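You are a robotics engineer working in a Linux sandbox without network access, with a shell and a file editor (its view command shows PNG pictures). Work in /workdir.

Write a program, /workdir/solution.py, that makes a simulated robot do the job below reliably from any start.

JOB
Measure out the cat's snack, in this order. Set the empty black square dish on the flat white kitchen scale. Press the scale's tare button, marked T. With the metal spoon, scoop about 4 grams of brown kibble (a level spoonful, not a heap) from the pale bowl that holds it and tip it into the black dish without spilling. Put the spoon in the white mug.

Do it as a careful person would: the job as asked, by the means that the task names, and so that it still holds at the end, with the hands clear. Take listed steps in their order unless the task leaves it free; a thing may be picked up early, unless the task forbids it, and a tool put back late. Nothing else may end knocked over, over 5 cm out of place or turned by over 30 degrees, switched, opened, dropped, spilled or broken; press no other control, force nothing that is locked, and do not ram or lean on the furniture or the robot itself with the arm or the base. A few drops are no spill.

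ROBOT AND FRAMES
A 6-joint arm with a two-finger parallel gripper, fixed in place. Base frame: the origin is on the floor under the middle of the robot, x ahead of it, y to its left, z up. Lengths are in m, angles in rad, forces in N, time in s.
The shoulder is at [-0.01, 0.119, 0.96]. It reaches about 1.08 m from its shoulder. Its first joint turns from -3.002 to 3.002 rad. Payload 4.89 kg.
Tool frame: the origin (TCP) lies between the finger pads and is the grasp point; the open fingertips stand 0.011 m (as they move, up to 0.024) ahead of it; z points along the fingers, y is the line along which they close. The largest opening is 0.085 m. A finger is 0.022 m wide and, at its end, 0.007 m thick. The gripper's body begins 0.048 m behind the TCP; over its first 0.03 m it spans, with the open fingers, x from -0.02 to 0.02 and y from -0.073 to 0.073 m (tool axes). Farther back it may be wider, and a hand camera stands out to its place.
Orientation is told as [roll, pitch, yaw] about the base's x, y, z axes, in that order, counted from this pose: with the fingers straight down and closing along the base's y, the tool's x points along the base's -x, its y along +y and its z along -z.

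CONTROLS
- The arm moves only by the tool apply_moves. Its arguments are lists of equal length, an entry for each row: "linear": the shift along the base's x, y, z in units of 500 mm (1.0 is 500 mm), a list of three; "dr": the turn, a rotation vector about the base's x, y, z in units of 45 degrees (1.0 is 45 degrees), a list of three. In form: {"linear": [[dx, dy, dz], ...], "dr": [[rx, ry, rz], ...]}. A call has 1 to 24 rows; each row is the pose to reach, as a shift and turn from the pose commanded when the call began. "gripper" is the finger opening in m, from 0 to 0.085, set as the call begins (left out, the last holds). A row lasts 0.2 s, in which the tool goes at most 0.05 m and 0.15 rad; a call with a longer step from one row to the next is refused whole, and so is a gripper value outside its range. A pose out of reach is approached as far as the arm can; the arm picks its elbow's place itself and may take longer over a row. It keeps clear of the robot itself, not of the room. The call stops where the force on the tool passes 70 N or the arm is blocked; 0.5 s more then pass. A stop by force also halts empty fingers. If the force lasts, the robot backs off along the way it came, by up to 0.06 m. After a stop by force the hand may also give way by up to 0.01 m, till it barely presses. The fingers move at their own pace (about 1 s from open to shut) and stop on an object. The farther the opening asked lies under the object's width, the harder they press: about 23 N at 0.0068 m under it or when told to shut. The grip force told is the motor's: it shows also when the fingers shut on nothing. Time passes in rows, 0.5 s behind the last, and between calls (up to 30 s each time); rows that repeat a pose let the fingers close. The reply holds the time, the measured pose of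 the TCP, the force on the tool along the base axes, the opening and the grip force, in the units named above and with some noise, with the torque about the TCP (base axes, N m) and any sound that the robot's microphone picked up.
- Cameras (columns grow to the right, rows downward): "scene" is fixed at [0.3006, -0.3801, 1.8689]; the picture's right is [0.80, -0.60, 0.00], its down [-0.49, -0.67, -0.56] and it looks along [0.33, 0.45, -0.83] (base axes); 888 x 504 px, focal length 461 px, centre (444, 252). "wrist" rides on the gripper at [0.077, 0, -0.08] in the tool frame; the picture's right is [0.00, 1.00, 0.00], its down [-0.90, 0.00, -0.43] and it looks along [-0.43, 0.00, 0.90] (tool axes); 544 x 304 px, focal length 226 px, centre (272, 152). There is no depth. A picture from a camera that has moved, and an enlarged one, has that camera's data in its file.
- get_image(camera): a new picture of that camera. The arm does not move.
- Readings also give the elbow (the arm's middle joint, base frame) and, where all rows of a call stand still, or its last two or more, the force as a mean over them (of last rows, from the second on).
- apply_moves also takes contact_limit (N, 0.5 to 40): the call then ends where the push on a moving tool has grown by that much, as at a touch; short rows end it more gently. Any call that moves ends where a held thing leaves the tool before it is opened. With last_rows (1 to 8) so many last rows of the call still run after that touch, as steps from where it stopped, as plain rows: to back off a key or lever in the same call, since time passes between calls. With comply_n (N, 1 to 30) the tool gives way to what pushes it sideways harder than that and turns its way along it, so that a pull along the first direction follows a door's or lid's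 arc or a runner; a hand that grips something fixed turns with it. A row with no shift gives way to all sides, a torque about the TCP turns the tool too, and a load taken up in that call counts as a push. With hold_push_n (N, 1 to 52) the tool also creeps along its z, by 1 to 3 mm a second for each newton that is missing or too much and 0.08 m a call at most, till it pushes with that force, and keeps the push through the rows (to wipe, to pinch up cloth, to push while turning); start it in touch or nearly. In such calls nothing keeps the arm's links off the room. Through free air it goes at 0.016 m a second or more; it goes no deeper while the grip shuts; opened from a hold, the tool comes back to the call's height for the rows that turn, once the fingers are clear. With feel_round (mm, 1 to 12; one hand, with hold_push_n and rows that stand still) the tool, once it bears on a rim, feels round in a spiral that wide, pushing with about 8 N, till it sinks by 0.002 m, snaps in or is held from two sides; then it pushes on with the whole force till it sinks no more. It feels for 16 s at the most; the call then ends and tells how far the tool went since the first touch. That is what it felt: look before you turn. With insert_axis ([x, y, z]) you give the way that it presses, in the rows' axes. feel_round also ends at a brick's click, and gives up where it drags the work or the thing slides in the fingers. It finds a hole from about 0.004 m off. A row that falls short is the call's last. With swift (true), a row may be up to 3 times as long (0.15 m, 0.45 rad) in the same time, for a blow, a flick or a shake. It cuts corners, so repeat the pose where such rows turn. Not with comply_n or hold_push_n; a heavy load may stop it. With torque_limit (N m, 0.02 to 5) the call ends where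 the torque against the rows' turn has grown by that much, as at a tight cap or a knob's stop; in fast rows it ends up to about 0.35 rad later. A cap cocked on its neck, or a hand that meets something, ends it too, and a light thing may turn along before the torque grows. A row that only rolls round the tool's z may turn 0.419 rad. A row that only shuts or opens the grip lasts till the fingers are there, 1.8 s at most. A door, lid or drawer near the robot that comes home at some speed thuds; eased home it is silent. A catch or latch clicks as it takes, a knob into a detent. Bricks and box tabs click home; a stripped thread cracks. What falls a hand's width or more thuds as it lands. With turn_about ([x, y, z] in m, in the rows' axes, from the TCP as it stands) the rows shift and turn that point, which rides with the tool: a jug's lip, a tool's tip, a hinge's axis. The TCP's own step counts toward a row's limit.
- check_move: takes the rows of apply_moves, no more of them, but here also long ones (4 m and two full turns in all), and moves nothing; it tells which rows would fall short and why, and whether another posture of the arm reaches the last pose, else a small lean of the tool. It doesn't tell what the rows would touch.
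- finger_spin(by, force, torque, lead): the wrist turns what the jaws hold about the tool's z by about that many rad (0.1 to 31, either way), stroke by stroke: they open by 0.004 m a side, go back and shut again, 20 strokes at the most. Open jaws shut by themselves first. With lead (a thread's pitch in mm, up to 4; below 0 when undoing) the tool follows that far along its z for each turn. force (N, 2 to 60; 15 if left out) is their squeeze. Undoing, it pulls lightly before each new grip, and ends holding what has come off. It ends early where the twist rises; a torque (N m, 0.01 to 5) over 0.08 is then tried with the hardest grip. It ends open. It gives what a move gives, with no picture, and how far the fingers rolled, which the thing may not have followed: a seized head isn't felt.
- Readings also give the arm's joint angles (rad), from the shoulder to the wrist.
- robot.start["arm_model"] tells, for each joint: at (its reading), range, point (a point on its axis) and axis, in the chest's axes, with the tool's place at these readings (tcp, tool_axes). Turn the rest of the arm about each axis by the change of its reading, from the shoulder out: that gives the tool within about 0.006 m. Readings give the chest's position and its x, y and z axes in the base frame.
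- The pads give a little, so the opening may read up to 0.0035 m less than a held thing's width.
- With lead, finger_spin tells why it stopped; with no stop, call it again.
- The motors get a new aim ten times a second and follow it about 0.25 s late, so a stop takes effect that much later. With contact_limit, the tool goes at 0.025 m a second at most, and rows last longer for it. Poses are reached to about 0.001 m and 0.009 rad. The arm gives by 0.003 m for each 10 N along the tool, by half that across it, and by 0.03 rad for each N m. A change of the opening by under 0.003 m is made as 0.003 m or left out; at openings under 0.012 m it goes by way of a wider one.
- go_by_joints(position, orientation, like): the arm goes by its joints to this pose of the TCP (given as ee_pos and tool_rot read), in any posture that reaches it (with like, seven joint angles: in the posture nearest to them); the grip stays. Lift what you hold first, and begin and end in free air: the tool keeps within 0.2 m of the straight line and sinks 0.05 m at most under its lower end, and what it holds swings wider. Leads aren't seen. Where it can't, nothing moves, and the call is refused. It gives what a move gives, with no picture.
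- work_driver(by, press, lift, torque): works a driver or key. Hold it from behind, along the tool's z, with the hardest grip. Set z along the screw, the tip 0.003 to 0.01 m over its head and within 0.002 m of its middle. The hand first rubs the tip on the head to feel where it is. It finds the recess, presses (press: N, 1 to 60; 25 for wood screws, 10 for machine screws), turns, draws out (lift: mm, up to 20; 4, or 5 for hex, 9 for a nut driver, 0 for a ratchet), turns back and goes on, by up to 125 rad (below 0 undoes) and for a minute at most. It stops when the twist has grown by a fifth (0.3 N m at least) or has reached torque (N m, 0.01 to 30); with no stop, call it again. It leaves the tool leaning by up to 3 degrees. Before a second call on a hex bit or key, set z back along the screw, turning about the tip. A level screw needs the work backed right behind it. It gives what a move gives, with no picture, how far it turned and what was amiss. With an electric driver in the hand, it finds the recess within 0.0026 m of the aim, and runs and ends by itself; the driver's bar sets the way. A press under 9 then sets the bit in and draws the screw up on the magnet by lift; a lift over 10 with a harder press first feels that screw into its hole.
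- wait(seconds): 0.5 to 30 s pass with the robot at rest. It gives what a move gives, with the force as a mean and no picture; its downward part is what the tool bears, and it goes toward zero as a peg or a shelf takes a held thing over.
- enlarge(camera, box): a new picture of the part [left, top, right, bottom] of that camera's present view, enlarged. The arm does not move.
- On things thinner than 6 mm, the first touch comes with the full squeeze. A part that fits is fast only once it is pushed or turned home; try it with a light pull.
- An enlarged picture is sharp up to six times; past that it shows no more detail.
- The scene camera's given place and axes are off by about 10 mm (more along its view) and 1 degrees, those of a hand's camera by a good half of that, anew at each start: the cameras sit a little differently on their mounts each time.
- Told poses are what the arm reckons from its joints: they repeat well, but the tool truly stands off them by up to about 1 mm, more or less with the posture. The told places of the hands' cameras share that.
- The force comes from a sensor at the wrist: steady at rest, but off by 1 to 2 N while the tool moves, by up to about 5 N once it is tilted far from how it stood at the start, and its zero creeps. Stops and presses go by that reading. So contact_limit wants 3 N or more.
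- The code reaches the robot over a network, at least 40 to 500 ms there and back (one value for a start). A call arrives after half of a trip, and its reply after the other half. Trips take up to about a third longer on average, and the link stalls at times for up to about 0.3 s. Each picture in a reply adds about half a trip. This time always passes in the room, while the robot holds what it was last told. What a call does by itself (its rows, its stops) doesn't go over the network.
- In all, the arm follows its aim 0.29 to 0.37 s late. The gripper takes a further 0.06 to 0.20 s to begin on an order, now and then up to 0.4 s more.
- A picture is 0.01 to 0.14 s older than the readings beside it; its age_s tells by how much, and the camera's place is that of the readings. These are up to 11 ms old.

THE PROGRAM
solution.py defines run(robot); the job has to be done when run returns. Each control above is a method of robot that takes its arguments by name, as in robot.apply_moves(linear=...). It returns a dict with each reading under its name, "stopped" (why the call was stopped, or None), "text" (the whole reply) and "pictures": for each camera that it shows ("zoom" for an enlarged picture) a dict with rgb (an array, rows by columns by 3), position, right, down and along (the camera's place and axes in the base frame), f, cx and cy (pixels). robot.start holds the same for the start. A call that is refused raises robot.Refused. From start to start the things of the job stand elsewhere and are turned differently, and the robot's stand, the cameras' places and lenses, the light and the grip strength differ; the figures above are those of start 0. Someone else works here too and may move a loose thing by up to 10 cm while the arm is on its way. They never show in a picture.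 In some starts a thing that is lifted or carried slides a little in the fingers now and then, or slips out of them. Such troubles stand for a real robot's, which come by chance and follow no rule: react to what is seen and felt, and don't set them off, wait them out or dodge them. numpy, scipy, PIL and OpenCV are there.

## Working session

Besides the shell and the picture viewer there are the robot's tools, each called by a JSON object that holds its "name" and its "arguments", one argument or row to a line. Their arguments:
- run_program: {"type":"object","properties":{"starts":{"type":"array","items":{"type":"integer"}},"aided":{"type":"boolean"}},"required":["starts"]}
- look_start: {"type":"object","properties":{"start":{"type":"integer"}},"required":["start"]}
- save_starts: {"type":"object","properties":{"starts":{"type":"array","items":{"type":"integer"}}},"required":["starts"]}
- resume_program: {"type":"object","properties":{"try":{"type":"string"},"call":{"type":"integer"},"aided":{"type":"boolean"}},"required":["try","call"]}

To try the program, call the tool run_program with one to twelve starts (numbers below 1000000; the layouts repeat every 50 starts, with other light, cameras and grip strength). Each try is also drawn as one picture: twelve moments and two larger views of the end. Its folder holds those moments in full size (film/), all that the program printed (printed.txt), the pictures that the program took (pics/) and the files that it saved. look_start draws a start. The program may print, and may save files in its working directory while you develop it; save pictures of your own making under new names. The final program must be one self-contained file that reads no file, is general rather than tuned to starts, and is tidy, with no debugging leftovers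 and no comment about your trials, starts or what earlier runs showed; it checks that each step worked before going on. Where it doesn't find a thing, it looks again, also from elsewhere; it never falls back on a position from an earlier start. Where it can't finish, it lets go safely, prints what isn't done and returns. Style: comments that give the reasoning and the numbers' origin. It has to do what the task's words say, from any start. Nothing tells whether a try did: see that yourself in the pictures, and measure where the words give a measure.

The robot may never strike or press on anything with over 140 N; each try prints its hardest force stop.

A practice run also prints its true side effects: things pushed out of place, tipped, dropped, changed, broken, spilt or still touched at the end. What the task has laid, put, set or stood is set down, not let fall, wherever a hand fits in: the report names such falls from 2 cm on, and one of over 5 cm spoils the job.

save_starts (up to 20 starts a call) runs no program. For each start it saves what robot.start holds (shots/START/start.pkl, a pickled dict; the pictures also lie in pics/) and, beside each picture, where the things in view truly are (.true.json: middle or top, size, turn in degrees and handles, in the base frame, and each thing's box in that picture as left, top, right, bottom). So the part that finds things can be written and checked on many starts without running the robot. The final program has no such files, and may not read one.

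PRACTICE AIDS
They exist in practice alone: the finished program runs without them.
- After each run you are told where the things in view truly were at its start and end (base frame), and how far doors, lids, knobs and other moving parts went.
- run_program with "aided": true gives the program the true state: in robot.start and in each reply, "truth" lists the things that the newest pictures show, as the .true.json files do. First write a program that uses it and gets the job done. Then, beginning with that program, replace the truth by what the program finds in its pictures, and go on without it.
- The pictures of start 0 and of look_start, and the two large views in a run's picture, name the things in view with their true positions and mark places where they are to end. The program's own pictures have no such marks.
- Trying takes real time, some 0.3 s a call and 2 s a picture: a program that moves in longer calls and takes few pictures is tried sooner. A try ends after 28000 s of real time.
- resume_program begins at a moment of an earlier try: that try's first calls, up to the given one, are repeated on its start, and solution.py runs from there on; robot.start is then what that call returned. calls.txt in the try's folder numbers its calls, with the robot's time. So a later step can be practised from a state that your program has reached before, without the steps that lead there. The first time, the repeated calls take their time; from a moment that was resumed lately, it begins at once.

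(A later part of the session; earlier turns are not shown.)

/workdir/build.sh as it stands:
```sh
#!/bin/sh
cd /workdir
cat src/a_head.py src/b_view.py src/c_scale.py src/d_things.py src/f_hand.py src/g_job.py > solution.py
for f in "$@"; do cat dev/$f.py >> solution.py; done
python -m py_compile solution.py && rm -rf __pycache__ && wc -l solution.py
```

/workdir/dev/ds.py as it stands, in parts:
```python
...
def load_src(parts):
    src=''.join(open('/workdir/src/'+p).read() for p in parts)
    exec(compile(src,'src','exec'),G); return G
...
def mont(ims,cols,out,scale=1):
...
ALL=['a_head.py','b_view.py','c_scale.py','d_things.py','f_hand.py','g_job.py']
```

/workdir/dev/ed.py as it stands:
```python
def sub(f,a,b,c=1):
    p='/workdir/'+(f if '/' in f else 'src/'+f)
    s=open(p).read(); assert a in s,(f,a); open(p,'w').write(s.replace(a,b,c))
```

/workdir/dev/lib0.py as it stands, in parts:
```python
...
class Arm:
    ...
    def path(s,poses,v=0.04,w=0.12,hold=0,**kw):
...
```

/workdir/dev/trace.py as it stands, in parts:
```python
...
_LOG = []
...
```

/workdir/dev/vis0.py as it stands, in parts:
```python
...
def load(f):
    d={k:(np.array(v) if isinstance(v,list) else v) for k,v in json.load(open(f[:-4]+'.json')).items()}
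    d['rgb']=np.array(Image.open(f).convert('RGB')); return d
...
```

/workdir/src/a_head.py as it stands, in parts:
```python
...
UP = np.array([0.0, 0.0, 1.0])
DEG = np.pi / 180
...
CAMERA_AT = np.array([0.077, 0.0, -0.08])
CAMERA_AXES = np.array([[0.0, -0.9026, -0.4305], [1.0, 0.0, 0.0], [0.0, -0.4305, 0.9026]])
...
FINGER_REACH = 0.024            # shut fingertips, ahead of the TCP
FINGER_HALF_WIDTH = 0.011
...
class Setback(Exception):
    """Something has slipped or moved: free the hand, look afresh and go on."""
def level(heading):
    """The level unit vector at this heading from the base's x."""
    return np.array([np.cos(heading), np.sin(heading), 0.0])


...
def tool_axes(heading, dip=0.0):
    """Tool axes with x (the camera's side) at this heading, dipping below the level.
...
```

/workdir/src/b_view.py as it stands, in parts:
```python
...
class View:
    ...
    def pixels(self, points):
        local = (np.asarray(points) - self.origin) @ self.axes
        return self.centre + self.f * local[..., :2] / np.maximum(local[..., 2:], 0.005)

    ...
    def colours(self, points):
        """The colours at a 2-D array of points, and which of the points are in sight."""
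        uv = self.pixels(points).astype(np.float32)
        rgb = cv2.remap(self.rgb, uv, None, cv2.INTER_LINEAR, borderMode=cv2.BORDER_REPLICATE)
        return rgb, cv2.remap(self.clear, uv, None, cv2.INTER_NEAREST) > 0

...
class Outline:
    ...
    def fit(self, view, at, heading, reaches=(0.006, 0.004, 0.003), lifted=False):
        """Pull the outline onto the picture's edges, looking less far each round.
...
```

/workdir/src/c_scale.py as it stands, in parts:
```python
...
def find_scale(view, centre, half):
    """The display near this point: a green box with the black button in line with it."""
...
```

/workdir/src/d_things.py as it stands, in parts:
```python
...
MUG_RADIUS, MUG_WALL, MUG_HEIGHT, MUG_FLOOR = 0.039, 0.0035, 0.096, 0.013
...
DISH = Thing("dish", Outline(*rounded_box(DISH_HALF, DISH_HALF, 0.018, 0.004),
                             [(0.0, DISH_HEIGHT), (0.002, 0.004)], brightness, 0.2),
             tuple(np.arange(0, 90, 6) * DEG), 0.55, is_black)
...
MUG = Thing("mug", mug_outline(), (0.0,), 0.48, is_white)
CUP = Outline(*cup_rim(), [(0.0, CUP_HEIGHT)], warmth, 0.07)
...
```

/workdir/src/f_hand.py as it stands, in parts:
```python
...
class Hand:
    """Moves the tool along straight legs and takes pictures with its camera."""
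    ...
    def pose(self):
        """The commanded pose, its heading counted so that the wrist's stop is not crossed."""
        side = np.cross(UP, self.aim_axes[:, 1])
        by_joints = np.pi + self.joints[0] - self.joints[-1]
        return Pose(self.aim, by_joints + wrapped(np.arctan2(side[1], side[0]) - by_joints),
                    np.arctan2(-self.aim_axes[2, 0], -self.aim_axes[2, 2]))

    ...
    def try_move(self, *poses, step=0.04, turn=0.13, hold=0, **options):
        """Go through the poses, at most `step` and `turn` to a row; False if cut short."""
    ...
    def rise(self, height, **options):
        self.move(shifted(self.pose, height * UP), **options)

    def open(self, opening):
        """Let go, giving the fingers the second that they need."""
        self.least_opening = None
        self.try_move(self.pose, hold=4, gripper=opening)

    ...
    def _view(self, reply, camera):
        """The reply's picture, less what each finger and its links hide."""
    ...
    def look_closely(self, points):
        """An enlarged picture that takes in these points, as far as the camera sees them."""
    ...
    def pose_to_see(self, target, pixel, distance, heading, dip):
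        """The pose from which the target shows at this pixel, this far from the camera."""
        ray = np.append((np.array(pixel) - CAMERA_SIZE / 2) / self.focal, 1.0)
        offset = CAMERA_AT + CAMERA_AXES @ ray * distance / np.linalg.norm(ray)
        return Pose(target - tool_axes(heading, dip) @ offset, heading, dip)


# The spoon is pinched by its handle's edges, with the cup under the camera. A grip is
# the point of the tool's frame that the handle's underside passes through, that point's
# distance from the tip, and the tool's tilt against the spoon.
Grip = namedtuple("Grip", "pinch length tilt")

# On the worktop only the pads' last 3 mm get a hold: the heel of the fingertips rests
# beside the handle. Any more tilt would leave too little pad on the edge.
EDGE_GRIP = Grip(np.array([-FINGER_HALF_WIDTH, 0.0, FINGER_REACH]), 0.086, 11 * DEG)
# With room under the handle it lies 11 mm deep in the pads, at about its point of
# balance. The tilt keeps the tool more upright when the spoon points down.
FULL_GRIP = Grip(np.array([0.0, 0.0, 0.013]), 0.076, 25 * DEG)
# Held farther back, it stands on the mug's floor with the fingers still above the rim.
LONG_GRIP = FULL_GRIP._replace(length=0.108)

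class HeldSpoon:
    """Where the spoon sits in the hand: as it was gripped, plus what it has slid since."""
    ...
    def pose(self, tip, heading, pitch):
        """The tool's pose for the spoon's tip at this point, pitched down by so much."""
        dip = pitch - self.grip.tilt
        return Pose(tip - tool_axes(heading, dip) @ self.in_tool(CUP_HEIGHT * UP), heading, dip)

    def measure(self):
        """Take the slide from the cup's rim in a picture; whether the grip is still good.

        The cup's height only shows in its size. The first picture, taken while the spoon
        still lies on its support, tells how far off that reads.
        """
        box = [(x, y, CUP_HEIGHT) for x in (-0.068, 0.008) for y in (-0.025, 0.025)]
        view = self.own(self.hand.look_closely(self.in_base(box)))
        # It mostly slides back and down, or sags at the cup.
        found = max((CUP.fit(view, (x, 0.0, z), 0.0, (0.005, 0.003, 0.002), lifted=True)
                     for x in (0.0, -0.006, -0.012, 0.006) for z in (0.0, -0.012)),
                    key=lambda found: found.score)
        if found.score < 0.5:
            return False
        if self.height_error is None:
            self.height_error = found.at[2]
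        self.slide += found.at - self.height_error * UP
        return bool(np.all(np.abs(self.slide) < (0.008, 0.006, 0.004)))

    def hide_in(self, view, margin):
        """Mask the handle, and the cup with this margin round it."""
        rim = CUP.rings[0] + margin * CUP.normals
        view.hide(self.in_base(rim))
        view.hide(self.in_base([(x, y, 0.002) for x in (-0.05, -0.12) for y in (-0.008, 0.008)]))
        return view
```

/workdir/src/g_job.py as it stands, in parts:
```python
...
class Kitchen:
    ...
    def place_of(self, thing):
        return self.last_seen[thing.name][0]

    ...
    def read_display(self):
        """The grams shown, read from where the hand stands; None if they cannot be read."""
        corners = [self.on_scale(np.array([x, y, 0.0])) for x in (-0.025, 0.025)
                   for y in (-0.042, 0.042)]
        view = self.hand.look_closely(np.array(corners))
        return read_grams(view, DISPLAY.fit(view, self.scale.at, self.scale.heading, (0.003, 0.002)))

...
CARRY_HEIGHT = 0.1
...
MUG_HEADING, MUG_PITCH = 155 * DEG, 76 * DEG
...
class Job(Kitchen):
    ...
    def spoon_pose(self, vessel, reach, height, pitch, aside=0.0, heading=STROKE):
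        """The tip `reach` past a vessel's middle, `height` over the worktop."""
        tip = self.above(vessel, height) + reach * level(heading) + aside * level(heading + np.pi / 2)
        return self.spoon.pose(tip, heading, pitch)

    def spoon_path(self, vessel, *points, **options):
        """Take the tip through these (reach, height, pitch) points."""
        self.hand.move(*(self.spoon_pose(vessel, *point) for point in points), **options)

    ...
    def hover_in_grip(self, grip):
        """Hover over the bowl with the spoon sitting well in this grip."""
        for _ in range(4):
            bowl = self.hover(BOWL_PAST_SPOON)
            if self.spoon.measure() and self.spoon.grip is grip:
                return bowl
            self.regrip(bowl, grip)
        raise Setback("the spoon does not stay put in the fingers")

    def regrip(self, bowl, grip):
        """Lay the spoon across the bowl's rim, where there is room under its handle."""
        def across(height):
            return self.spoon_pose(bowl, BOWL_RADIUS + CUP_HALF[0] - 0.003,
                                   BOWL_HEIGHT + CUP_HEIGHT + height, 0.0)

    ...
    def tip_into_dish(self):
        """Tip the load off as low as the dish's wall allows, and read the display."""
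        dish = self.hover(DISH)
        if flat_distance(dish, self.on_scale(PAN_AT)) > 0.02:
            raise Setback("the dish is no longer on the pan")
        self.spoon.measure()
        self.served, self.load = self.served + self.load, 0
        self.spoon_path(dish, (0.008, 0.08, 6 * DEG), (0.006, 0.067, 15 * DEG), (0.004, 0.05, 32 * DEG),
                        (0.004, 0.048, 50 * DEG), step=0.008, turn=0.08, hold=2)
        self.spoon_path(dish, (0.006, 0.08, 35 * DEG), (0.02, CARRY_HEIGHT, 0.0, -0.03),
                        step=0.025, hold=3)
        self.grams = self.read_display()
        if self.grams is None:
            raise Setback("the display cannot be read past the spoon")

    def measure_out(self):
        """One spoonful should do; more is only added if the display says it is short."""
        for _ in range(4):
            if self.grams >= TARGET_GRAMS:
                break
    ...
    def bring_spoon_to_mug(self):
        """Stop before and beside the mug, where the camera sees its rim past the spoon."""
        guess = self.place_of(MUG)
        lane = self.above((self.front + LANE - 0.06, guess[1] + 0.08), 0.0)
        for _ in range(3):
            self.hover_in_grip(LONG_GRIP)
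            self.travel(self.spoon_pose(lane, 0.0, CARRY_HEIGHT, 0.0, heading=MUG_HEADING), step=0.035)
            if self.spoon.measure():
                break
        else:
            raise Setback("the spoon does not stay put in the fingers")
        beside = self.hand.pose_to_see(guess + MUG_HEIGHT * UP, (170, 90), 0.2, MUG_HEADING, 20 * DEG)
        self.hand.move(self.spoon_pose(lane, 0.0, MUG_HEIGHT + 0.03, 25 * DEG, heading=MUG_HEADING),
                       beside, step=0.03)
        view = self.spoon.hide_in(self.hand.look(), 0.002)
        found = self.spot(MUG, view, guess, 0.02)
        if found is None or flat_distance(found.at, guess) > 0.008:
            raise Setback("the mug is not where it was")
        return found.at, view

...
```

View /workdir/view/a.png

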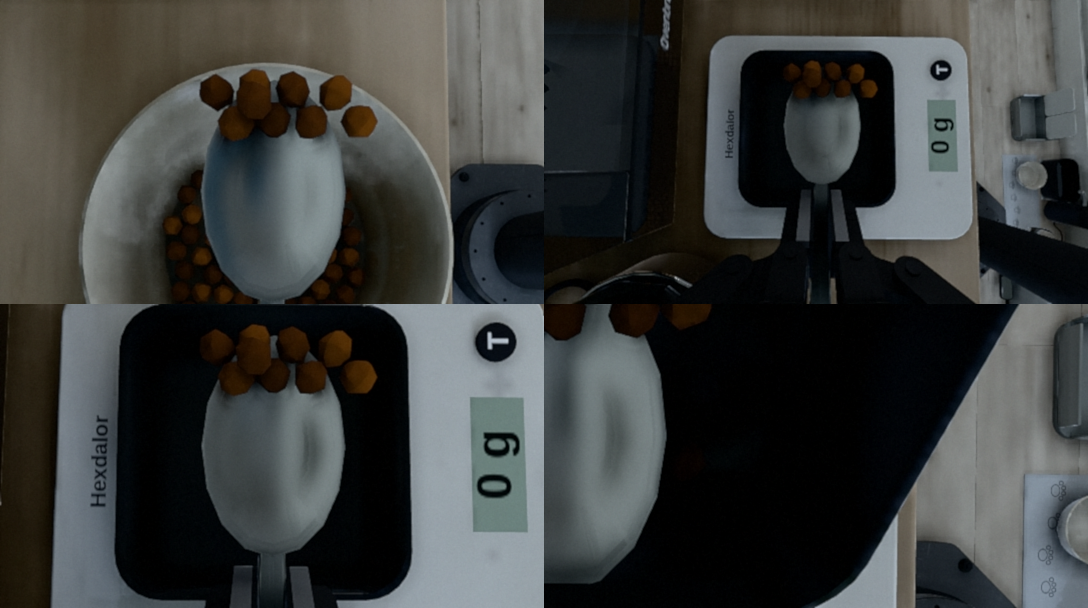

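```bash
cd /workdir && sed -n 18,112p runs/021_start3/trace.txt | cut -c1-130; sed -n 24,48p runs/021_start2/trace.txt | cut -c1-130
```

```text
  82.5 tare -> None
  86.7 spot bowl 0.15 -> (0.5255 0.0293 0.9106 h-0.0 s0.77)
  90.3 spot mug 0.15 -> (0.7749 0.2406 0.9106 h-0.0 s0.70)
  92.2 spot spoon 0.15 -> (0.5669 0.2046 0.9106 h215.7 s1.00)
  98.0 confirm spoon -> (0.5670 0.2049 0.9106 h215.7 s1.00)
 101.5    stop: stopped in row 6: touchs [0.5594 0.1989 0.9359] [ 0.1 -0.1  0. ]
 103.6 shut_on 0.005 0.013 -> True
 103.6   opening 0.0092 [0.5593 0.1989 0.9362]
 103.6 seat err 0.7 slide [ 0.8 -0.7  0. ] open 0.0092 True
 108.9 spot bowl 0.13 -> (0.5258 0.0297 0.9106 h-0.0 s0.86)
 108.9 seat err 0.7 slide [ 0.9 -0.5  1. ] open 0.0092 True
 113.1    stop: stopped in row 6: touchs [0.5264 0.0204 0.979 ] [-0.2  0.3 -0.9]
 118.6 shut_on 0.005 0.013 -> True
 118.6   opening 0.0088 [0.5258 0.0215 0.9663]
 118.6 seat err 0.6 slide [-0.4 -0.2  0. ] open 0.0088 True
 120.5 regrip -> None
 122.5 spot bowl 0.13 -> (0.5257 0.0294 0.9106 h-0.0 s0.90)
 122.5 seat err 0.6 slide [-0.4 -0.2  0.1] open 0.0088 True
 132.2 scoop 0.012 -> 7
 137.6 spot bowl 0.13 -> (0.5257 0.0293 0.9106 h-0.0 s0.90)
 137.6 seat err 0.6 slide [-0.3 -0.1  0.4] open 0.0088 True
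 147.4 scoop 0.008546511627906976 -> 5
 152.8 spot bowl 0.13 -> (0.5257 0.0295 0.9106 h0.0 s0.89)
 152.8 seat err 0.6 slide [-5.3 -0.1 -1.2] open 0.0085 True
 162.6 scoop 0.002093023255813952 -> 9
 167.8 spot dish 0.13 -> (0.6187 -0.3587 0.9286 h0.4 s1.00)
 167.8 seat err 0.6 slide [-5.3 -0.1 -1.2] open 0.0085 False
 175.3 read_display -> 4
 179.7 spot bowl 0.13 -> (0.5258 0.0293 0.9106 h-0.0 s0.89)
 179.7 seat err 0.6 slide [-7.5 -0.1 -1.6] open 0.0085 True
 184.0    stop: stopped in row 6: touchs [0.5262 0.0132 0.9681] [-0.6  0.7 -0.3]
 190.8 shut_on 0.005 0.013 -> True
 190.8   opening 0.0108 [0.5257 0.0532 0.9675]
 190.8 seat err -0.6 slide [0.2 0.4 0. ] open 0.0108 True
 192.8 regrip -> None
 194.8 spot bowl 0.13 -> (0.5257 0.0301 0.9106 h-0.0 s0.93)
 194.8 seat err -0.6 slide [-0.2  0.2  0.6] open 0.0108 True
 200.5 seat err -0.6 slide [-3.7 -0.  -4.2] open 0.0108 False
 205.8 spot bowl 0.13 -> (0.5259 0.0298 0.9106 h0.0 s0.91)
 205.8 seat err -0.6 slide [-3.8 -0.1 -2.8] open 0.0108 True
 211.5 seat err -0.6 slide [-7.4 -0.  -8.5] open 0.0104 False
 216.8 spot bowl 0.13 -> (0.5258 0.0300 0.9106 h0.0 s0.91)
 216.8 seat err -0.6 slide [-7.5 -0.1 -6.3] open 0.0104 False
 220.9    stop: stopped in row 6: touchs [0.5259 0.0461 0.9735] [-0.5  0.  -0.5]
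 226.9 shut_on 0.005 0.013 -> True
 226.9   opening 0.0108 [0.5258 0.0528 0.9669]
 226.9 seat err -0.2 slide [-1.1 -0.1  0. ] open 0.0108 True
 228.9 regrip -> None
 230.9 spot bowl 0.13 -> (0.5259 0.0301 0.9106 h-0.0 s0.92)
 230.9 seat err -0.2 slide [-1.3 -0.1  0.7] open 0.0108 True
 236.6 seat err -0.2 slide [-3.8 -0.1 -4.1] open 0.0108 False
 244.9    stop: stopped in row 10: touch [0.5828 0.2165 0.9364] [-0.2  0.1  0.6]
 248.2 free_hand -> None
 253.1 spot dish 0.15 -> (0.6178 -0.3591 0.9286 h0.3 s0.99)
 255.6 scale_stands -> True
 255.6 read_display -> 4
 259.9 spot bowl 0.15 -> (0.5254 0.0296 0.9106 h0.0 s0.82)
 263.4 spot mug 0.15 -> (0.7751 0.2406 0.9106 h-0.0 s0.72)
 265.3 spot spoon 0.15 -> (0.5749 0.2110 0.9106 h215.6 s1.00)
 271.2 confirm spoon -> (0.5752 0.2112 0.9106 h215.6 s1.00)
 274.7    stop: stopped in row 7: touchs [0.5675 0.2053 0.9357] [-0.3 -0.2  0.5]
 276.8 shut_on 0.005 0.013 -> True
 276.8   opening 0.0092 [0.5675 0.2053 0.9361]
 276.8 seat err 0.7 slide [ 0.8 -0.1  0. ] open 0.0092 True
 279.0    stop: stopped in row 4: the held thing left the tool; the commanded pose is now the measured one [0.5671 0.2053 0.9607] 
 282.2 free_hand -> None
 287.1 spot dish 0.15 -> (0.6176 -0.3591 0.9286 h0.3 s1.00)
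 289.7 scale_stands -> True
 289.7 read_display -> 4
 293.9 spot bowl 0.15 -> (0.5259 0.0298 0.9106 h-0.0 s0.80)
 297.4 spot mug 0.15 -> (0.7751 0.2407 0.9106 h-0.0 s0.69)
 299.5 spot spoon 0.15 -> (0.5798 0.2101 0.9106 h216.9 s0.98)
 309.1 free_hand -> None
 313.9 spot dish 0.15 -> (0.6177 -0.3592 0.9286 h0.3 s1.00)
 316.5 scale_stands -> True
 316.5 read_display -> 4
 320.7 spot bowl 0.15 -> (0.5256 0.0294 0.9106 h-0.0 s0.80)
 324.3 spot mug 0.15 -> (0.7748 0.2408 0.9106 h0.0 s0.71)
 326.2 spot spoon 0.15 -> (0.5536 0.1617 0.9106 h217.6 s0.99)
 329.0 spot spoon 0.04 -> (0.5537 0.1621 0.9106 h217.6 s1.00)
 333.8 confirm spoon -> (0.5539 0.1621 0.9106 h217.6 s1.00)
 337.4    stop: stopped in row 6: touchs [0.5462 0.1559 0.9357] [-0.5 -0.1 -0.1]
 339.5 shut_on 0.005 0.013 -> True
 339.5   opening 0.0092 [0.5462 0.156  0.936 ]
 339.5 seat err 0.8 slide [ 0.5 -0.3  0. ] open 0.0092 True
 344.8 spot bowl 0.13 -> (0.5256 0.0296 0.9106 h-0.0 s0.83)
 344.8 seat err 0.8 slide [ 0.7 -0.3  0.7] open 0.0092 True
 349.1    stop: stopped in row 7: touchs [0.5257 0.0206 0.9792] [0.6 0.1 0.5]
 355.3 shut_on 0.005 0.013 -> True
 355.3   opening 0.0108 [0.5257 0.0535 0.9667]
 355.3 seat err -0.2 slide [-1.1 -0.5  0. ] open 0.0108 True
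 357.3 regrip -> None
 359.4 spot bowl 0.13 -> (0.5259 0.0299 0.9106 h-0.0 s0.90)
 359.4 seat err -0.2 slide [-1.3 -0.3  1.1] open 0.0108 True
 365.0 seat err -0.2 slide [-0.9 -0.3  0.2] open 0.0108 True
 113.7 shut_on 0.005 0.013 -> True
 113.7   opening 0.0094 [0.6651 0.3079 0.936 ]
 113.7 seat err 1.1 slide [ 0.6 -0.   0. ] open 0.0094 True
 119.1 spot bowl 0.13 -> (0.6189 0.0194 0.9107 h-0.0 s1.00)
 119.1 seat err 1.1 slide [ 0.6 -0.1  0. ] open 0.0094 True
 123.5    stop: stopped in row 6: touchs [0.6193 0.0095 0.9795] [0.2 0.4 0.3]
 129.5 shut_on 0.005 0.013 -> True
 129.5   opening 0.0086 [0.6195 0.011  0.9657]
 129.5 seat err 1.3 slide [-0.1  0.1  0. ] open 0.0086 True
 131.5 regrip -> None
 133.7 spot bowl 0.13 -> (0.6192 0.0197 0.9107 h-0.0 s1.00)
 133.7 seat err 1.3 slide [-0.1  0.   0.8] open 0.0086 True
 143.5 scoop 0.012 -> 9
 148.3 spot dish 0.13 -> (0.6681 -0.3097 0.9287 h0.5 s1.00)
 148.3 seat err 1.3 slide [-0.1  0.   0.8] open 0.0083 False
 155.9 read_display -> 4
 159.8 spot bowl 0.13 -> (0.6190 0.0194 0.9107 h0.0 s0.99)
 159.8 seat err 1.3 slide [-3.8  0.1 -1.2] open 0.0083 True
 164.4    stop: stopped in row 7: touchs [0.6188 0.0069 0.9666] [ 0.1  1.4 -0.8]
 170.8 shut_on 0.005 0.013 -> True
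 170.8   opening 0.0108 [0.6184 0.0431 0.9659]
 170.8 seat err -0.5 slide [0.1 0.4 0. ] open 0.0108 True
 172.8 regrip -> None
 175.0 spot bowl 0.13 -> (0.6192 0.0198 0.9107 h0.0 s1.00)
 175.0 seat err -0.5 slide [-0.3  0.2  1.5] open 0.0108 True
```

```bash
cd /workdir && head -17 runs/021_start3/trace.txt | cut -c1-120; cat > dev/t17.py <<'E'
import sys; sys.path.insert(0,'dev')
from ds import *
g=load_src(ALL); globals().update(g)
class R:
    pass
def fake(pose,opening=0.0108):
    axes=tool_axes(pose.heading,pose.dip); c=axes@CAMERA_AXES
    pic=dict(rgb=np.zeros((304,544,3)),position=pose.at+axes@CAMERA_AT,right=c[:,0],down=c[:,1],along=c[:,2],f=226,cx=272,cy=152)
    h=Hand.__new__(Hand); h.mount=np.zeros(6); h.opening=opening
    return h,h._view({'pictures':{'wrist':pic}},'wrist')
mug=np.array([0.825,0.29,0.91])
for reach,aside,height,pitch in [(0.07,-0.07,0.126,57),(0.05,-0.08,0.116,65),(0.03,-0.07,0.116,65),(0.012,-0.07,0.116,76),(0.012,-0.06,0.116,68),(0.0,-0.07,0.116,65),(0.03,-0.07,0.116,70)]:
    s=HeldSpoon(None,LONG_GRIP); hd=MUG_HEADING
    tip=mug+height*UP+reach*level(hd)+aside*level(hd+np.pi/2)
    p=s.pose(tip,hd,pitch*DEG); h,v=fake(p); s.hand=h; s.hide_in(v,0.002)
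    rim=mug+MUG.outline.rings[0]; px=v.pixels(rim)
    top=p.at-0.30*tool_axes(p.heading,p.dip)[:,2]
    print(reach,aside,height,pitch,'px',px.min(0).round(),px.max(0).round(),'seen %.2f'%v.colours(rim[None])[1].mean(),'tcp',p.at.round(3),'top',top.round(3),'cam',v.origin.round(3))
E
python dev/t17.py
```

```text
  28.8 get_bearings -> None
  28.8 [-0.001  -0.0023  0.0068  0.0031 -0.0042  0.0111] (0.5143 -0.3596 0.9286 h0.2 s0.64) {'dish': ['[0.5634, -0.1723,
  35.9 spot dish 0.15 -> (0.5639 -0.1727 0.9106 h58.2 s1.00)
  39.1 spot bowl 0.15 -> (0.5256 0.0294 0.9106 h-0.0 s0.78)
  43.6 confirm dish -> (0.5641 -0.1734 0.9106 h58.2 s1.00)
  48.8 shut_on 0.0012 0.008 -> True
  48.8   opening 0.0029 [ 0.5229 -0.1478  0.9488]
  54.1 scale_stands -> True
  56.8    stop: stopped in row 9: touchs [ 0.5696 -0.3598  0.9668] [-0.3  0.3 -0.5]
  64.8 scale_stands -> True
  67.3 spot dish 0.15 -> (0.6173 -0.3593 0.9286 h0.3 s0.98)
  69.9 scale_stands -> True
  69.9 read_display -> 35
  75.4 scale_stands -> True
  78.8    stop: stopped in row 11: touch [ 0.5147 -0.4144  0.9528] [ 0.  -0.1  2. ]
  82.5 scale_stands -> True
  82.5 read_display -> 0
0.07 -0.07 0.126 57 px [131.  21.] [234. 104.] seen 1.00 tcp [0.844 0.358 1.133] top [0.7   0.425 1.388] cam [0.747 0.404 1.16 ]
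0.05 -0.08 0.116 65 px [ 93. -13.] [216.  83.] seen 0.83 tcp [0.854 0.365 1.13 ] top [0.679 0.446 1.36 ] cam [0.754 0.411 1.142]
0.03 -0.07 0.116 65 px [ 85. -58.] [224.  66.] seen 0.60 tcp [0.868 0.347 1.13 ] top [0.693 0.429 1.36 ] cam [0.768 0.394 1.142]
0.012 -0.07 0.116 76 px [  46. -120.] [217.  32.] seen 0.39 tcp [0.865 0.348 1.137] top [0.654 0.447 1.326] cam [0.765 0.395 1.128]
0.012 -0.06 0.116 68 px [  75. -116.] [235.  43.] seen 0.43 tcp [0.875 0.333 1.133] top [0.689 0.419 1.352] cam [0.774 0.38  1.139]
0.0 -0.07 0.116 65 px [  30. -163.] [213.  32.] seen 0.34 tcp [0.895 0.335 1.13 ] top [0.72  0.416 1.36 ] cam [0.795 0.381 1.142]
0.03 -0.07 0.116 70 px [ 83. -62.] [224.  58.] seen 0.57 tcp [0.859 0.351 1.134] top [0.667 0.441 1.346] cam [0.759 0.398 1.136]
```

```bash
cd /workdir && python - <<'E'
import sys; sys.path.insert(0,'dev')
from ed import sub
sub('f_hand.py','''# the point of the tool's frame that the handle's underside passes through, that point's
# distance from the tip, and the tool's tilt against the spoon.
Grip = namedtuple("Grip", "pinch length tilt")
''','''# the point of the tool's frame that the handle's underside passes through, that point's
# distance from the tip, the tool's tilt against the spoon, and how far the cup may have
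# slid along, across and down before the grip has to be renewed.
Grip = namedtuple("Grip", "pinch length tilt play")
''')
sub('f_hand.py','''EDGE_GRIP = Grip(np.array([-FINGER_HALF_WIDTH, 0.0, FINGER_REACH]), 0.086, 11 * DEG)''',
'''EDGE_GRIP = Grip(np.array([-FINGER_HALF_WIDTH, 0.0, FINGER_REACH]), 0.086, 11 * DEG,
                 (0.008, 0.006, 0.004))''')
sub('f_hand.py','''FULL_GRIP = Grip(np.array([0.0, 0.0, 0.013]), 0.076, 25 * DEG)
# Held farther back, it stands on the mug's floor with the fingers still above the rim.
LONG_GRIP = FULL_GRIP._replace(length=0.108)''','''FULL_GRIP = EDGE_GRIP._replace(pinch=np.array([0.0, 0.0, 0.013]), length=0.076, tilt=25 * DEG)
# Held farther back, it stands on the mug's floor with the fingers still above the rim.
# The mug is twice as wide as the cup, which allows more play.
LONG_GRIP = FULL_GRIP._replace(length=0.11, play=(0.011, 0.006, 0.012))''')
sub('f_hand.py','''        # It mostly slides back and down, or sags at the cup.
        found = max((CUP.fit(view, (x, 0.0, z), 0.0, (0.005, 0.003, 0.002), lifted=True)
                     for x in (0.0, -0.006, -0.012, 0.006) for z in (0.0, -0.012)),
                    key=lambda found: found.score)
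        if found.score < 0.5:
            return False
''','''        # It mostly slides back and down, or sags at the cup. It cannot rise, and the pads
        # keep it from swinging: such a fit has caught on something else.
        fits = [CUP.fit(view, (x, 0.0, z), 0.0, (0.005, 0.003, 0.002), lifted=True)
                for x in (0.0, -0.006, -0.012, 0.006) for z in (0.0, -0.012)]
        fits = [fit for fit in fits if fit.score > 0.5 and max(fit.at[2], abs(fit.at[1])) < 0.006]
        if not fits:
            return False
        found = max(fits, key=lambda fit: fit.score)
''')
sub('f_hand.py','''(0.008, 0.006, 0.004)))

    def hide_in''','''self.grip.play))

    def hide_in''')
sub('g_job.py','''        self.spoon.measure()
        self.served, self.load = self.served + self.load, 0
        self.spoon_path(dish, (0.008, 0.08, 6 * DEG), (0.006, 0.067, 15 * DEG), (0.004, 0.05, 32 * DEG),
                        (0.004, 0.048, 50 * DEG), step=0.008, turn=0.08, hold=2)
        self.spoon_path(dish, (0.006, 0.08, 35 * DEG), (0.02, CARRY_HEIGHT, 0.0, -0.03),
                        step=0.025, hold=3)
        self.grams = self.read_display()
        if self.grams is None:
            raise Setback("the display cannot be read past the spoon")
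''','''        self.served, self.load = self.served + self.load, 0
        # Handle and fingers pass the dish's rim by 8 mm, enough for a slide on the way.
        way_in = [self.spoon_pose(dish, reach, height, pitch * DEG) for reach, height, pitch in
                  ((0.008, 0.08, 6), (0.006, 0.067, 15), (0.004, 0.05, 32), (0.004, 0.048, 50))]
        if not self.hand.try_move(*way_in, step=0.008, turn=0.08, hold=2, contact_limit=5):
            self.hand.rise(0.015, step=0.005)
        self.spoon_path(dish, (0.006, 0.08, 35 * DEG), (0.02, CARRY_HEIGHT, 0.0, -0.03),
                        step=0.025, hold=3)
        grams = self.read_display()
        if grams is None:
            raise Setback("the display cannot be read past the spoon")
        self.grams = grams
''')
sub('g_job.py','''        beside = self.hand.pose_to_see(guess + MUG_HEIGHT * UP, (170, 90), 0.2, MUG_HEADING, 20 * DEG)
''','''        # At this pitch the wrist leans away from the wall cabinet, which hangs over the mug.
        beside = self.spoon_pose(guess, 0.065, MUG_HEIGHT + 0.02, 66 * DEG, -0.065, MUG_HEADING)
''')
E
cat >> dev/trace.py <<'E'
_tip0 = Job.tip_into_dish
def _tip1(self):
    _tip0(self)
    d = self.place_of(DISH)
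    v = self.hand.look_closely(np.array([d + (x, y, 0.005) for x in (-0.045, 0.045) for y in (-0.045, 0.045)]))
    _LOG.append(dict(tag="dish", view=dict(v.__dict__, rgb=None), at=d))
E
cat >> dev/trace.py <<'E'
_snack0 = Job.check_snack
def _snack1(self):
    d = self.place_of(DISH)
    v = self.hand.look_closely(np.array([d + (x, y, 0.005) for x in (-0.05, 0.05) for y in (-0.05, 0.05)]))
    _LOG.append(dict(tag="dish", view=dict(v.__dict__, rgb=None), at=d))
    _snack0(self)
Job.check_snack = _snack1
E
python - <<'E'
s=open('/workdir/dev/trace.py').read()
a=s.index('_tip0 = '); b=s.index('_snack0 =')
open('/workdir/dev/trace.py','w').write(s[:a]+s[b:])
E
./build.sh trace
```

```text
1383 solution.py
```

{"name": "run_program", "arguments": {
  "starts": [1,3,7,4]
}}

```text
start 1: the program ran to its end; ended at 235 s after 141 calls; force stops 0; side effects: none; picture: runs/022_start1/film.png
truly, at the start (base frame, m): feeder dish middle [0.524, -0.095, 0.932], turned 81.0 degrees; kitchen scale pan top [0.618, -0.31, 0.928], turned -90.0 degrees; kitchen scale tare button middle [0.514, -0.365, 0.929], slid to -0.0 (shut 0.0, open 0.002); dessert spoon middle [0.529, 0.37, 0.914], turned 33.0 degrees; cat bowl middle [0.593, 0.082, 0.932], turned -85.0 degrees; mug middle [0.766, 0.274, 0.96], turned -120.0 degrees; kettle lid middle [0.818, 0.118, 1.125], turned to -0.0 degrees (shut 0.0, open 82.0); frother lid middle [0.735, -0.15, 1.098], turned -110.0 degrees; kettle middle [0.802, 0.141, 1.024], turned 125.0 degrees; frothing jug middle [0.743, -0.128, 1.022], turned -110.0 degrees; milk frother start button middle [0.677, -0.129, 0.941], slid to -0.0 (shut 0.0, open 0.002); kettle base middle [0.82, 0.115, 0.921], turned 125.0 degrees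; milk frother middle [0.735, -0.15, 0.939], turned -110.0 degrees
truly, at the end (base frame, m): feeder dish middle [0.619, -0.309, 0.95], turned 90.0 degrees; kitchen scale pan top [0.618, -0.31, 0.928], turned -90.0 degrees; kitchen scale tare button middle [0.514, -0.365, 0.929], slid to -0.0 (shut 0.0, open 0.002); dessert spoon middle [0.796, 0.286, 0.994], turned -2.0 degrees; cat bowl middle [0.593, 0.082, 0.932], turned -85.0 degrees; mug middle [0.766, 0.274, 0.96], turned -120.0 degrees; kitchen scale middle [0.6, -0.31, 0.919], turned -90.0 degrees; microwave door middle [0.748, -0.409, 1.046], turned to 0.0 degrees (shut 0.0, open 100.0); frother lid middle [0.735, -0.15, 1.098], turned -110.0 degrees; match box middle [0.82, -0.29, 1.184], turned -10.0 degrees; frothing jug middle [0.743, -0.128, 1.022], turned -110.0 degrees; milk frother start button middle [0.677, -0.129, 0.941], slid to -0.0 (shut 0.0, open 0.002); chocolate gift box middle [0.61, -0.54, 0.942], turned -94.0 degrees; milk frother middle [0.735, -0.15, 0.939], turned -110.0 degrees; microwave power dial middle [0.72, -0.639, 1.097], turned to 180.0 degrees (shut 0.0, open 180.0); microwave timer dial middle [0.72, -0.639, 1.004], turned to 0.0 degrees (shut 0.0, open 300.0)
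truly, parts that move: kitchen scale tare button slides from 0 (shut) to 2 (open) mm: -0 at the start, -0 to 1.1 on the way, -0 at the end; kettle lid turns from 0 (shut) to 82 (open) degrees: -0 at the start, -0 to -0 on the way, -0 at the end; milk frother start button slides from 0 (shut) to 2 (open) mm: -0 at the start, -0 to -0 on the way, -0 at the end; kettle switch turns from 0 (shut) to 14 (open) degrees: 0 at the start, 0 to 0 on the way, 0 at the end; microwave door turns from 0 (shut) to 100 (open) degrees: 0 at the start, 0 to 0 on the way, 0 at the end; microwave power dial turns from 0 (shut) to 180 (open) degrees: 180 at the start, 180 to 180 on the way, 180 at the end; microwave timer dial turns from 0 (shut) to 300 (open) degrees: 0 at the start, 0 to 0 on the way, 0 at the end; microwave turntable turns from 0 (shut) to 90 (open) degrees: 0 at the start, 0 to 0 on the way, 0 at the end
Done: the scale shows 4 g, and the spoon is in the mug.
counts [5, 6, 6, 8]

start 3: the program ran to its end; ended at 197 s after 116 calls; force stops 0; side effects: none; picture: runs/022_start3/film.png
truly, at the start (base frame, m): feeder dish middle [0.564, -0.173, 0.932], turned -32.0 degrees; kitchen scale pan top [0.618, -0.36, 0.928], turned -90.0 degrees; kitchen scale tare button middle [0.514, -0.415, 0.929], slid to -0.0 (shut 0.0, open 0.002); dessert spoon middle [0.567, 0.205, 0.914], turned 126.0 degrees; cat bowl middle [0.526, 0.029, 0.932], turned -101.0 degrees; mug middle [0.766, 0.224, 0.96], turned -120.0 degrees; frother lid middle [0.735, -0.2, 1.098], turned -110.0 degrees; frothing jug middle [0.743, -0.178, 1.022], turned -110.0 degrees; milk frother start button middle [0.677, -0.179, 0.941], slid to -0.0 (shut 0.0, open 0.002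); kitchen scale middle [0.6, -0.36, 0.919], turned -90.0 degrees; match box middle [0.82, -0.34, 1.184], turned -10.0 degrees; milk frother middle [0.735, -0.2, 0.939], turned -110.0 degrees; microwave door middle [0.748, -0.459, 1.046], turned to 0.0 degrees (shut 0.0, open 100.0); kettle lid middle [0.818, 0.068, 1.125], turned to -0.0 degrees (shut 0.0, open 82.0)
truly, at the end (base frame, m): feeder dish middle [0.618, -0.359, 0.95], turned 0.0 degrees; kitchen scale pan top [0.618, -0.36, 0.928], turned -90.0 degrees; kitchen scale tare button middle [0.514, -0.415, 0.929], slid to -0.0 (shut 0.0, open 0.002); dessert spoon middle [0.796, 0.236, 0.995], turned 1.0 degrees; cat bowl middle [0.526, 0.029, 0.932], turned -101.0 degrees; mug middle [0.766, 0.224, 0.96], turned -120.0 degrees; kitchen scale middle [0.6, -0.36, 0.919], turned -90.0 degrees; microwave door middle [0.748, -0.459, 1.046], turned to 0.0 degrees (shut 0.0, open 100.0); frother lid middle [0.735, -0.2, 1.098], turned -110.0 degrees; match box middle [0.82, -0.34, 1.184], turned -10.0 degrees; frothing jug middle [0.743, -0.178, 1.022], turned -110.0 degrees; milk frother start button middle [0.677, -0.179, 0.941], slid to -0.0 (shut 0.0, open 0.002); chocolate gift box middle [0.61, -0.59, 0.942], turned -94.0 degrees; milk frother middle [0.735, -0.2, 0.939], turned -110.0 degrees; microwave timer dial middle [0.72, -0.688, 1.004], turned to 0.0 degrees (shut 0.0, open 300.0); popcorn bag middle [0.93, -0.497, 1.212]
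truly, parts that move: kitchen scale tare button slides from 0 (shut) to 2 (open) mm: -0 at the start, -0 to 1.6 on the way, -0 at the end; milk frother start button slides from 0 (shut) to 2 (open) mm: -0 at the start, -0 to -0 on the way, -0 at the end; microwave door turns from 0 (shut) to 100 (open) degrees: 0 at the start, 0 to 0 on the way, 0 at the end; kettle lid turns from 0 (shut) to 82 (open) degrees: -0 at the start, -0 to -0 on the way, -0 at the end; kettle switch turns from 0 (shut) to 14 (open) degrees: 0 at the start, 0 to 0 on the way, 0 at the end; washing machine soap drawer slides from 0 (shut) to 200 (open) mm: 0 at the start, 0 to 0 on the way, 0 at the end; washing machine program dial turns from 0 (shut) to 315 (open) degrees: 0 at the start, 0 to 0 on the way, 0 at the end; microwave turntable turns from 0 (shut) to 90 (open) degrees: 0 at the start, 0 to 0 on the way, 0 at the end
Done: the scale shows 4 g, and the spoon is in the mug.
counts [8]

start 7: the program ran to its end; ended at 192 s after 118 calls; force stops 0; side effects: none; picture: runs/022_start7/film.png
truly, at the start (base frame, m): feeder dish middle [0.592, -0.136, 0.932], turned 134.0 degrees; kitchen scale pan top [0.668, -0.31, 0.928], turned -90.0 degrees; kitchen scale tare button middle [0.564, -0.365, 0.929], slid to -0.0 (shut 0.0, open 0.002); dessert spoon middle [0.671, 0.391, 0.914], turned -37.0 degrees; cat bowl middle [0.608, 0.035, 0.932], turned -72.0 degrees; mug middle [0.816, 0.274, 0.96], turned -120.0 degrees
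truly, at the end (base frame, m): feeder dish middle [0.668, -0.309, 0.95], turned 180.0 degrees; kitchen scale pan top [0.668, -0.31, 0.928], turned -90.0 degrees; kitchen scale tare button middle [0.564, -0.365, 0.929], slid to -0.0 (shut 0.0, open 0.002); dessert spoon middle [0.847, 0.287, 0.995], turned -8.0 degrees; cat bowl middle [0.608, 0.035, 0.932], turned -72.0 degrees; mug middle [0.816, 0.274, 0.96], turned -120.0 degrees; kitchen scale middle [0.65, -0.31, 0.919], turned -90.0 degrees; microwave door middle [0.798, -0.409, 1.046], turned to 0.0 degrees (shut 0.0, open 100.0); frother lid middle [0.785, -0.15, 1.098], turned -110.0 degrees; match box middle [0.87, -0.29, 1.184], turned -10.0 degrees; frothing jug middle [0.793, -0.128, 1.022], turned -110.0 degrees; milk frother start button middle [0.727, -0.129, 0.941], slid to -0.0 (shut 0.0, open 0.002); chocolate gift box middle [0.66, -0.54, 0.942], turned -94.0 degrees; milk frother middle [0.785, -0.15, 0.939], turned -110.0 degrees; microwave power dial middle [0.77, -0.639, 1.097], turned to 180.0 degrees (shut 0.0, open 180.0); microwave timer dial middle [0.77, -0.639, 1.004], turned to 0.0 degrees (shut 0.0, open 300.0)
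truly, parts that move: kitchen scale tare button slides from 0 (shut) to 2 (open) mm: -0 at the start, -0 to 1.5 on the way, -0 at the end; kettle lid turns from 0 (shut) to 82 (open) degrees: -0 at the start, -0 to -0 on the way, -0 at the end; milk frother start button slides from 0 (shut) to 2 (open) mm: -0 at the start, -0 to -0 on the way, -0 at the end; washing machine soap drawer slides from 0 (shut) to 200 (open) mm: 0 at the start, 0 to 0 on the way, 0 at the end; microwave door turns from 0 (shut) to 100 (open) degrees: 0 at the start, 0 to 0 on the way, 0 at the end; microwave power dial turns from 0 (shut) to 180 (open) degrees: 180 at the start, 180 to 180 on the way, 180 at the end; microwave turntable turns from 0 (shut) to 90 (open) degrees: 0 at the start, 0 to 0 on the way, 0 at the end; microwave timer dial turns from 0 (shut) to 300 (open) degrees: 0 at the start, 0 to 0 on the way, 0 at the end
Done: the scale shows 4 g, and the spoon is in the mug.
counts [8]

start 4: the program ran to its end; ended at 18 s after 10 calls; force stops 1, the hardest at 70 N; side effects: frother was pushed out of place; frother jug is still touched; picture: runs/022_start4/film.png
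truly, at the start (base frame, m): feeder dish middle [0.592, -0.066, 0.932], turned -162.0 degrees; kitchen scale pan top [0.668, -0.31, 0.928], turned -90.0 degrees; kitchen scale tare button middle [0.564, -0.365, 0.929], slid to -0.0 (shut 0.0, open 0.002); dessert spoon middle [0.603, 0.329, 0.914], turned 1.0 degrees; cat bowl middle [0.62, 0.122, 0.932], turned 19.0 degrees; mug middle [0.816, 0.274, 0.96], turned -120.0 degrees; frother lid middle [0.785, -0.15, 1.098], turned -110.0 degrees; frothing jug middle [0.793, -0.128, 1.022], turned -110.0 degrees; milk frother start button middle [0.727, -0.129, 0.941], slid to -0.0 (shut 0.0, open 0.002); kitchen scale middle [0.65, -0.31, 0.919], turned -90.0 degrees; milk frother middle [0.785, -0.15, 0.939], turned -110.0 degrees
truly, at the end (base frame, m): feeder dish middle [0.592, -0.066, 0.932], turned -162.0 degrees; kitchen scale pan top [0.668, -0.31, 0.928], turned -90.0 degrees; kitchen scale tare button middle [0.564, -0.365, 0.929], slid to -0.0 (shut 0.0, open 0.002); dessert spoon middle [0.603, 0.329, 0.914], turned 1.0 degrees; cat bowl middle [0.62, 0.122, 0.932], turned 19.0 degrees; mug middle [0.816, 0.274, 0.96], turned -120.0 degrees; frothing jug middle [0.863, -0.084, 1.023], turned -111.0 degrees; frother lid middle [0.873, -0.095, 1.099], turned -109.0 degrees; milk frother start button middle [0.795, -0.089, 0.941], slid to -0.0 (shut 0.0, open 0.002); milk frother middle [0.853, -0.108, 0.939], turned -109.0 degrees; match box middle [0.87, -0.29, 1.184], turned -10.0 degrees; kettle lid middle [0.868, 0.118, 1.125], turned to -0.0 degrees (shut 0.0, open 82.0); kettle middle [0.852, 0.141, 1.024], turned 125.0 degrees; kettle base middle [0.87, 0.115, 0.921], turned 125.0 degrees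; kettle base cord middle [1.031, -0.043, 0.942]; kitchen scale middle [0.65, -0.31, 0.919], turned -90.0 degrees
truly, parts that move: kitchen scale tare button slides from 0 (shut) to 2 (open) mm: -0 at the start, -0 to -0 on the way, -0 at the end; milk frother start button slides from 0 (shut) to 2 (open) mm: -0 at the start, -0 to -0 on the way, -0 at the end; kettle lid turns from 0 (shut) to 82 (open) degrees: -0 at the start, -0 to -0 on the way, -0 at the end; washing machine soap drawer slides from 0 (shut) to 200 (open) mm: 0 at the start, 0 to 0 on the way, 0 at the end; microwave door turns from 0 (shut) to 100 (open) degrees: 0 at the start, 0 to 0 on the way, 0 at the end; microwave power dial turns from 0 (shut) to 180 (open) degrees: 180 at the start, 180 to 180 on the way, 180 at the end
Stopping: the arm was stopped on its way.
Not done: setting the dish on the scale; taring the scale; measuring out 4 g of kibble; putting the spoon in the mug. The scale last showed 0 g.
counts []
```

```bash
cd /workdir && cat runs/022_start4/trace.txt runs/022_start4/calls.txt; ls runs/022_start4/pics; python - <<'E'
import sys,glob; sys.path.insert(0,'dev')
from ds import *
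import cv2,json
fs=sorted(glob.glob('runs/022_start4/pics/*wrist.png'))
mont([cv2.imread(f)[...,::-1] for f in fs],2,'a')
for f in fs: print(f, json.load(open(f[:-3]+'json')).get('position'))
E
```

```text
  12.4    stop: stopped in row 10: the force on the tool passed its limit at 70 N (the readings are from a [ 0.7961 -0.1045  1.04  ] [-1.6  0.8  0.1]
  15.9    stop: stopped in row 1: the arm was blocked (hand on something outside); the commanded pose is n [ 0.7926 -0.1048  1.044 ] [-1.5  0.4  0.9]
1 3.3 s apply_moves
2 3.5 s get_image
3 6.1 s apply_moves
4 6.3 s get_image
5 9.1 s apply_moves
6 9.3 s get_image
7 12.4 s apply_moves
8 14.9 s apply_moves
9 15.9 s apply_moves
10 17.7 s apply_moves
000_scene.json
000_scene.png
000_wrist.json
000_wrist.png
002_wrist.json
002_wrist.png
005_wrist.json
005_wrist.png
007_wrist.json
007_wrist.png
runs/022_start4/pics/000_wrist.png [0.3864, -0.1028, 1.324]
runs/022_start4/pics/002_wrist.png [0.4568, 0.3505, 1.2628]
runs/022_start4/pics/005_wrist.png [0.457, 0.0498, 1.2634]
runs/022_start4/pics/007_wrist.png [0.4563, -0.2798, 1.2627]
```

View /workdir/view/a.png

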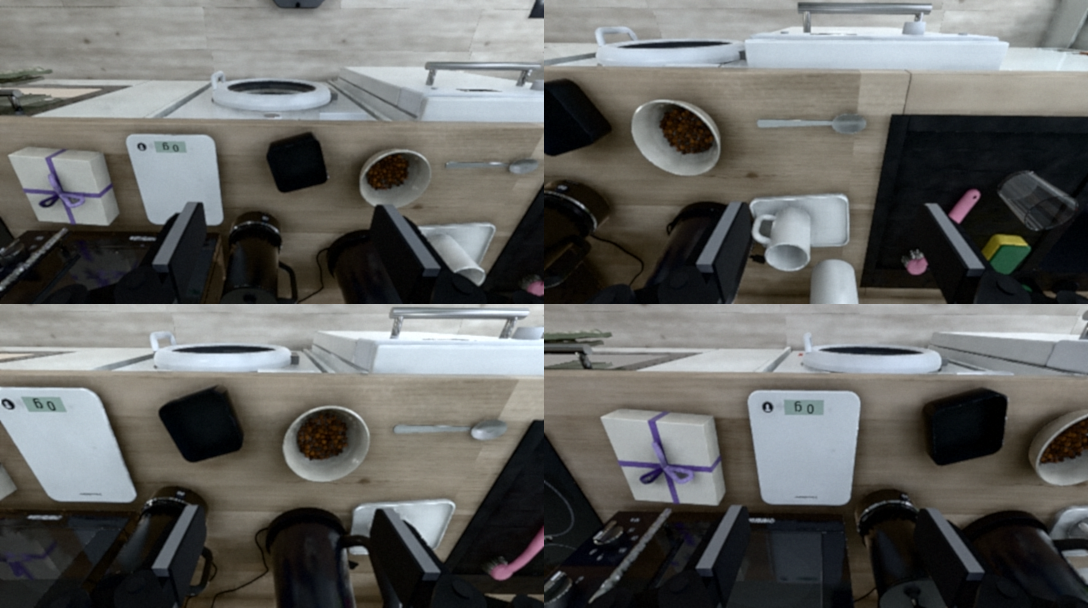

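```bash
cd /workdir && cat > dev/t18.py <<'E'
import sys,glob,json; sys.path.insert(0,'dev')
from ds import *
g=load_src(ALL); globals().update(g)
def pic(f):
    p=json.load(open(f[:-3]+'json')); p['rgb']=cv2.imread(f)[...,::-1].copy(); return p
def vw(p,opening=0.085,mount=np.zeros(6)):
    h=Hand.__new__(Hand); h.mount=mount; h.opening=opening
    return h._view({'pictures':{'wrist':p}},'wrist')
if __name__=='__main__':
    print(json.load(open('runs/022_start4/pics/005_wrist.json')))
    for f,c in zip(sorted(glob.glob('runs/022_start4/pics/*wrist.png'))[1:],[(0.64,0.35),(0.64,0.05),(0.64,-0.28)]):
        v=vw(pic(f)); r=find_scale(v,np.array([*c,0.918]),0.25); print(f,r, r and v.pixels(r.at))
E
python dev/t18.py; cat dev/t11.py
```

```text
{'position': [0.457, 0.0498, 1.2634], 'right': [-0.0026, 1.0, -0.0002], 'down': [0.8625, 0.0022, 0.5062], 'along': [0.5062, 0.0011, -0.8625], 'f': 226.5, 'cx': 272.0, 'cy': 152.0, 'age_s': 0.094}
runs/022_start4/pics/002_wrist.png None None
runs/022_start4/pics/005_wrist.png Found(at=array([ 0.76438055, -0.09613454,  0.918     ]), heading=np.float64(-0.8328061808563908), score=np.float64(0.578125)) [198.2231572  196.44256398]
runs/022_start4/pics/007_wrist.png Found(at=array([ 0.57061254, -0.29768375,  0.918     ]), heading=np.float64(-0.004228504977918032), score=np.float64(0.9404761904761905)) [260.06605585 103.08819161]
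from ds import *
load_src(ALL); globals().update(G)
N={'dish':'feeder dish','bowl':'cat bowl','spoon':'dessert spoon','mug':'mug'}
for s,d in datasets().items():
    z=d['scale'][0][2]-0.018; T={}
    for e in d['log']:
        for t in e['truth']: T.setdefault(t['name'],np.array(t.get('centre',[0,0,0])))
    out=[]
    for th in (DISH,BOWL,SPOON,MUG):
        for e,y in zip([e for e in d['log'] if e['tag']=='survey'],(0.35,0.05,-0.28)):
            f=spot(th,View(e['pic'],d['mount']),np.array([0.64,y,z]),0.24)
            if f: out.append('%s %.2f e%.0f'%(th.name,f.score,1e3*flat_distance(f.at,T[N[th.name]])))
    print(s,'; '.join(out))
```

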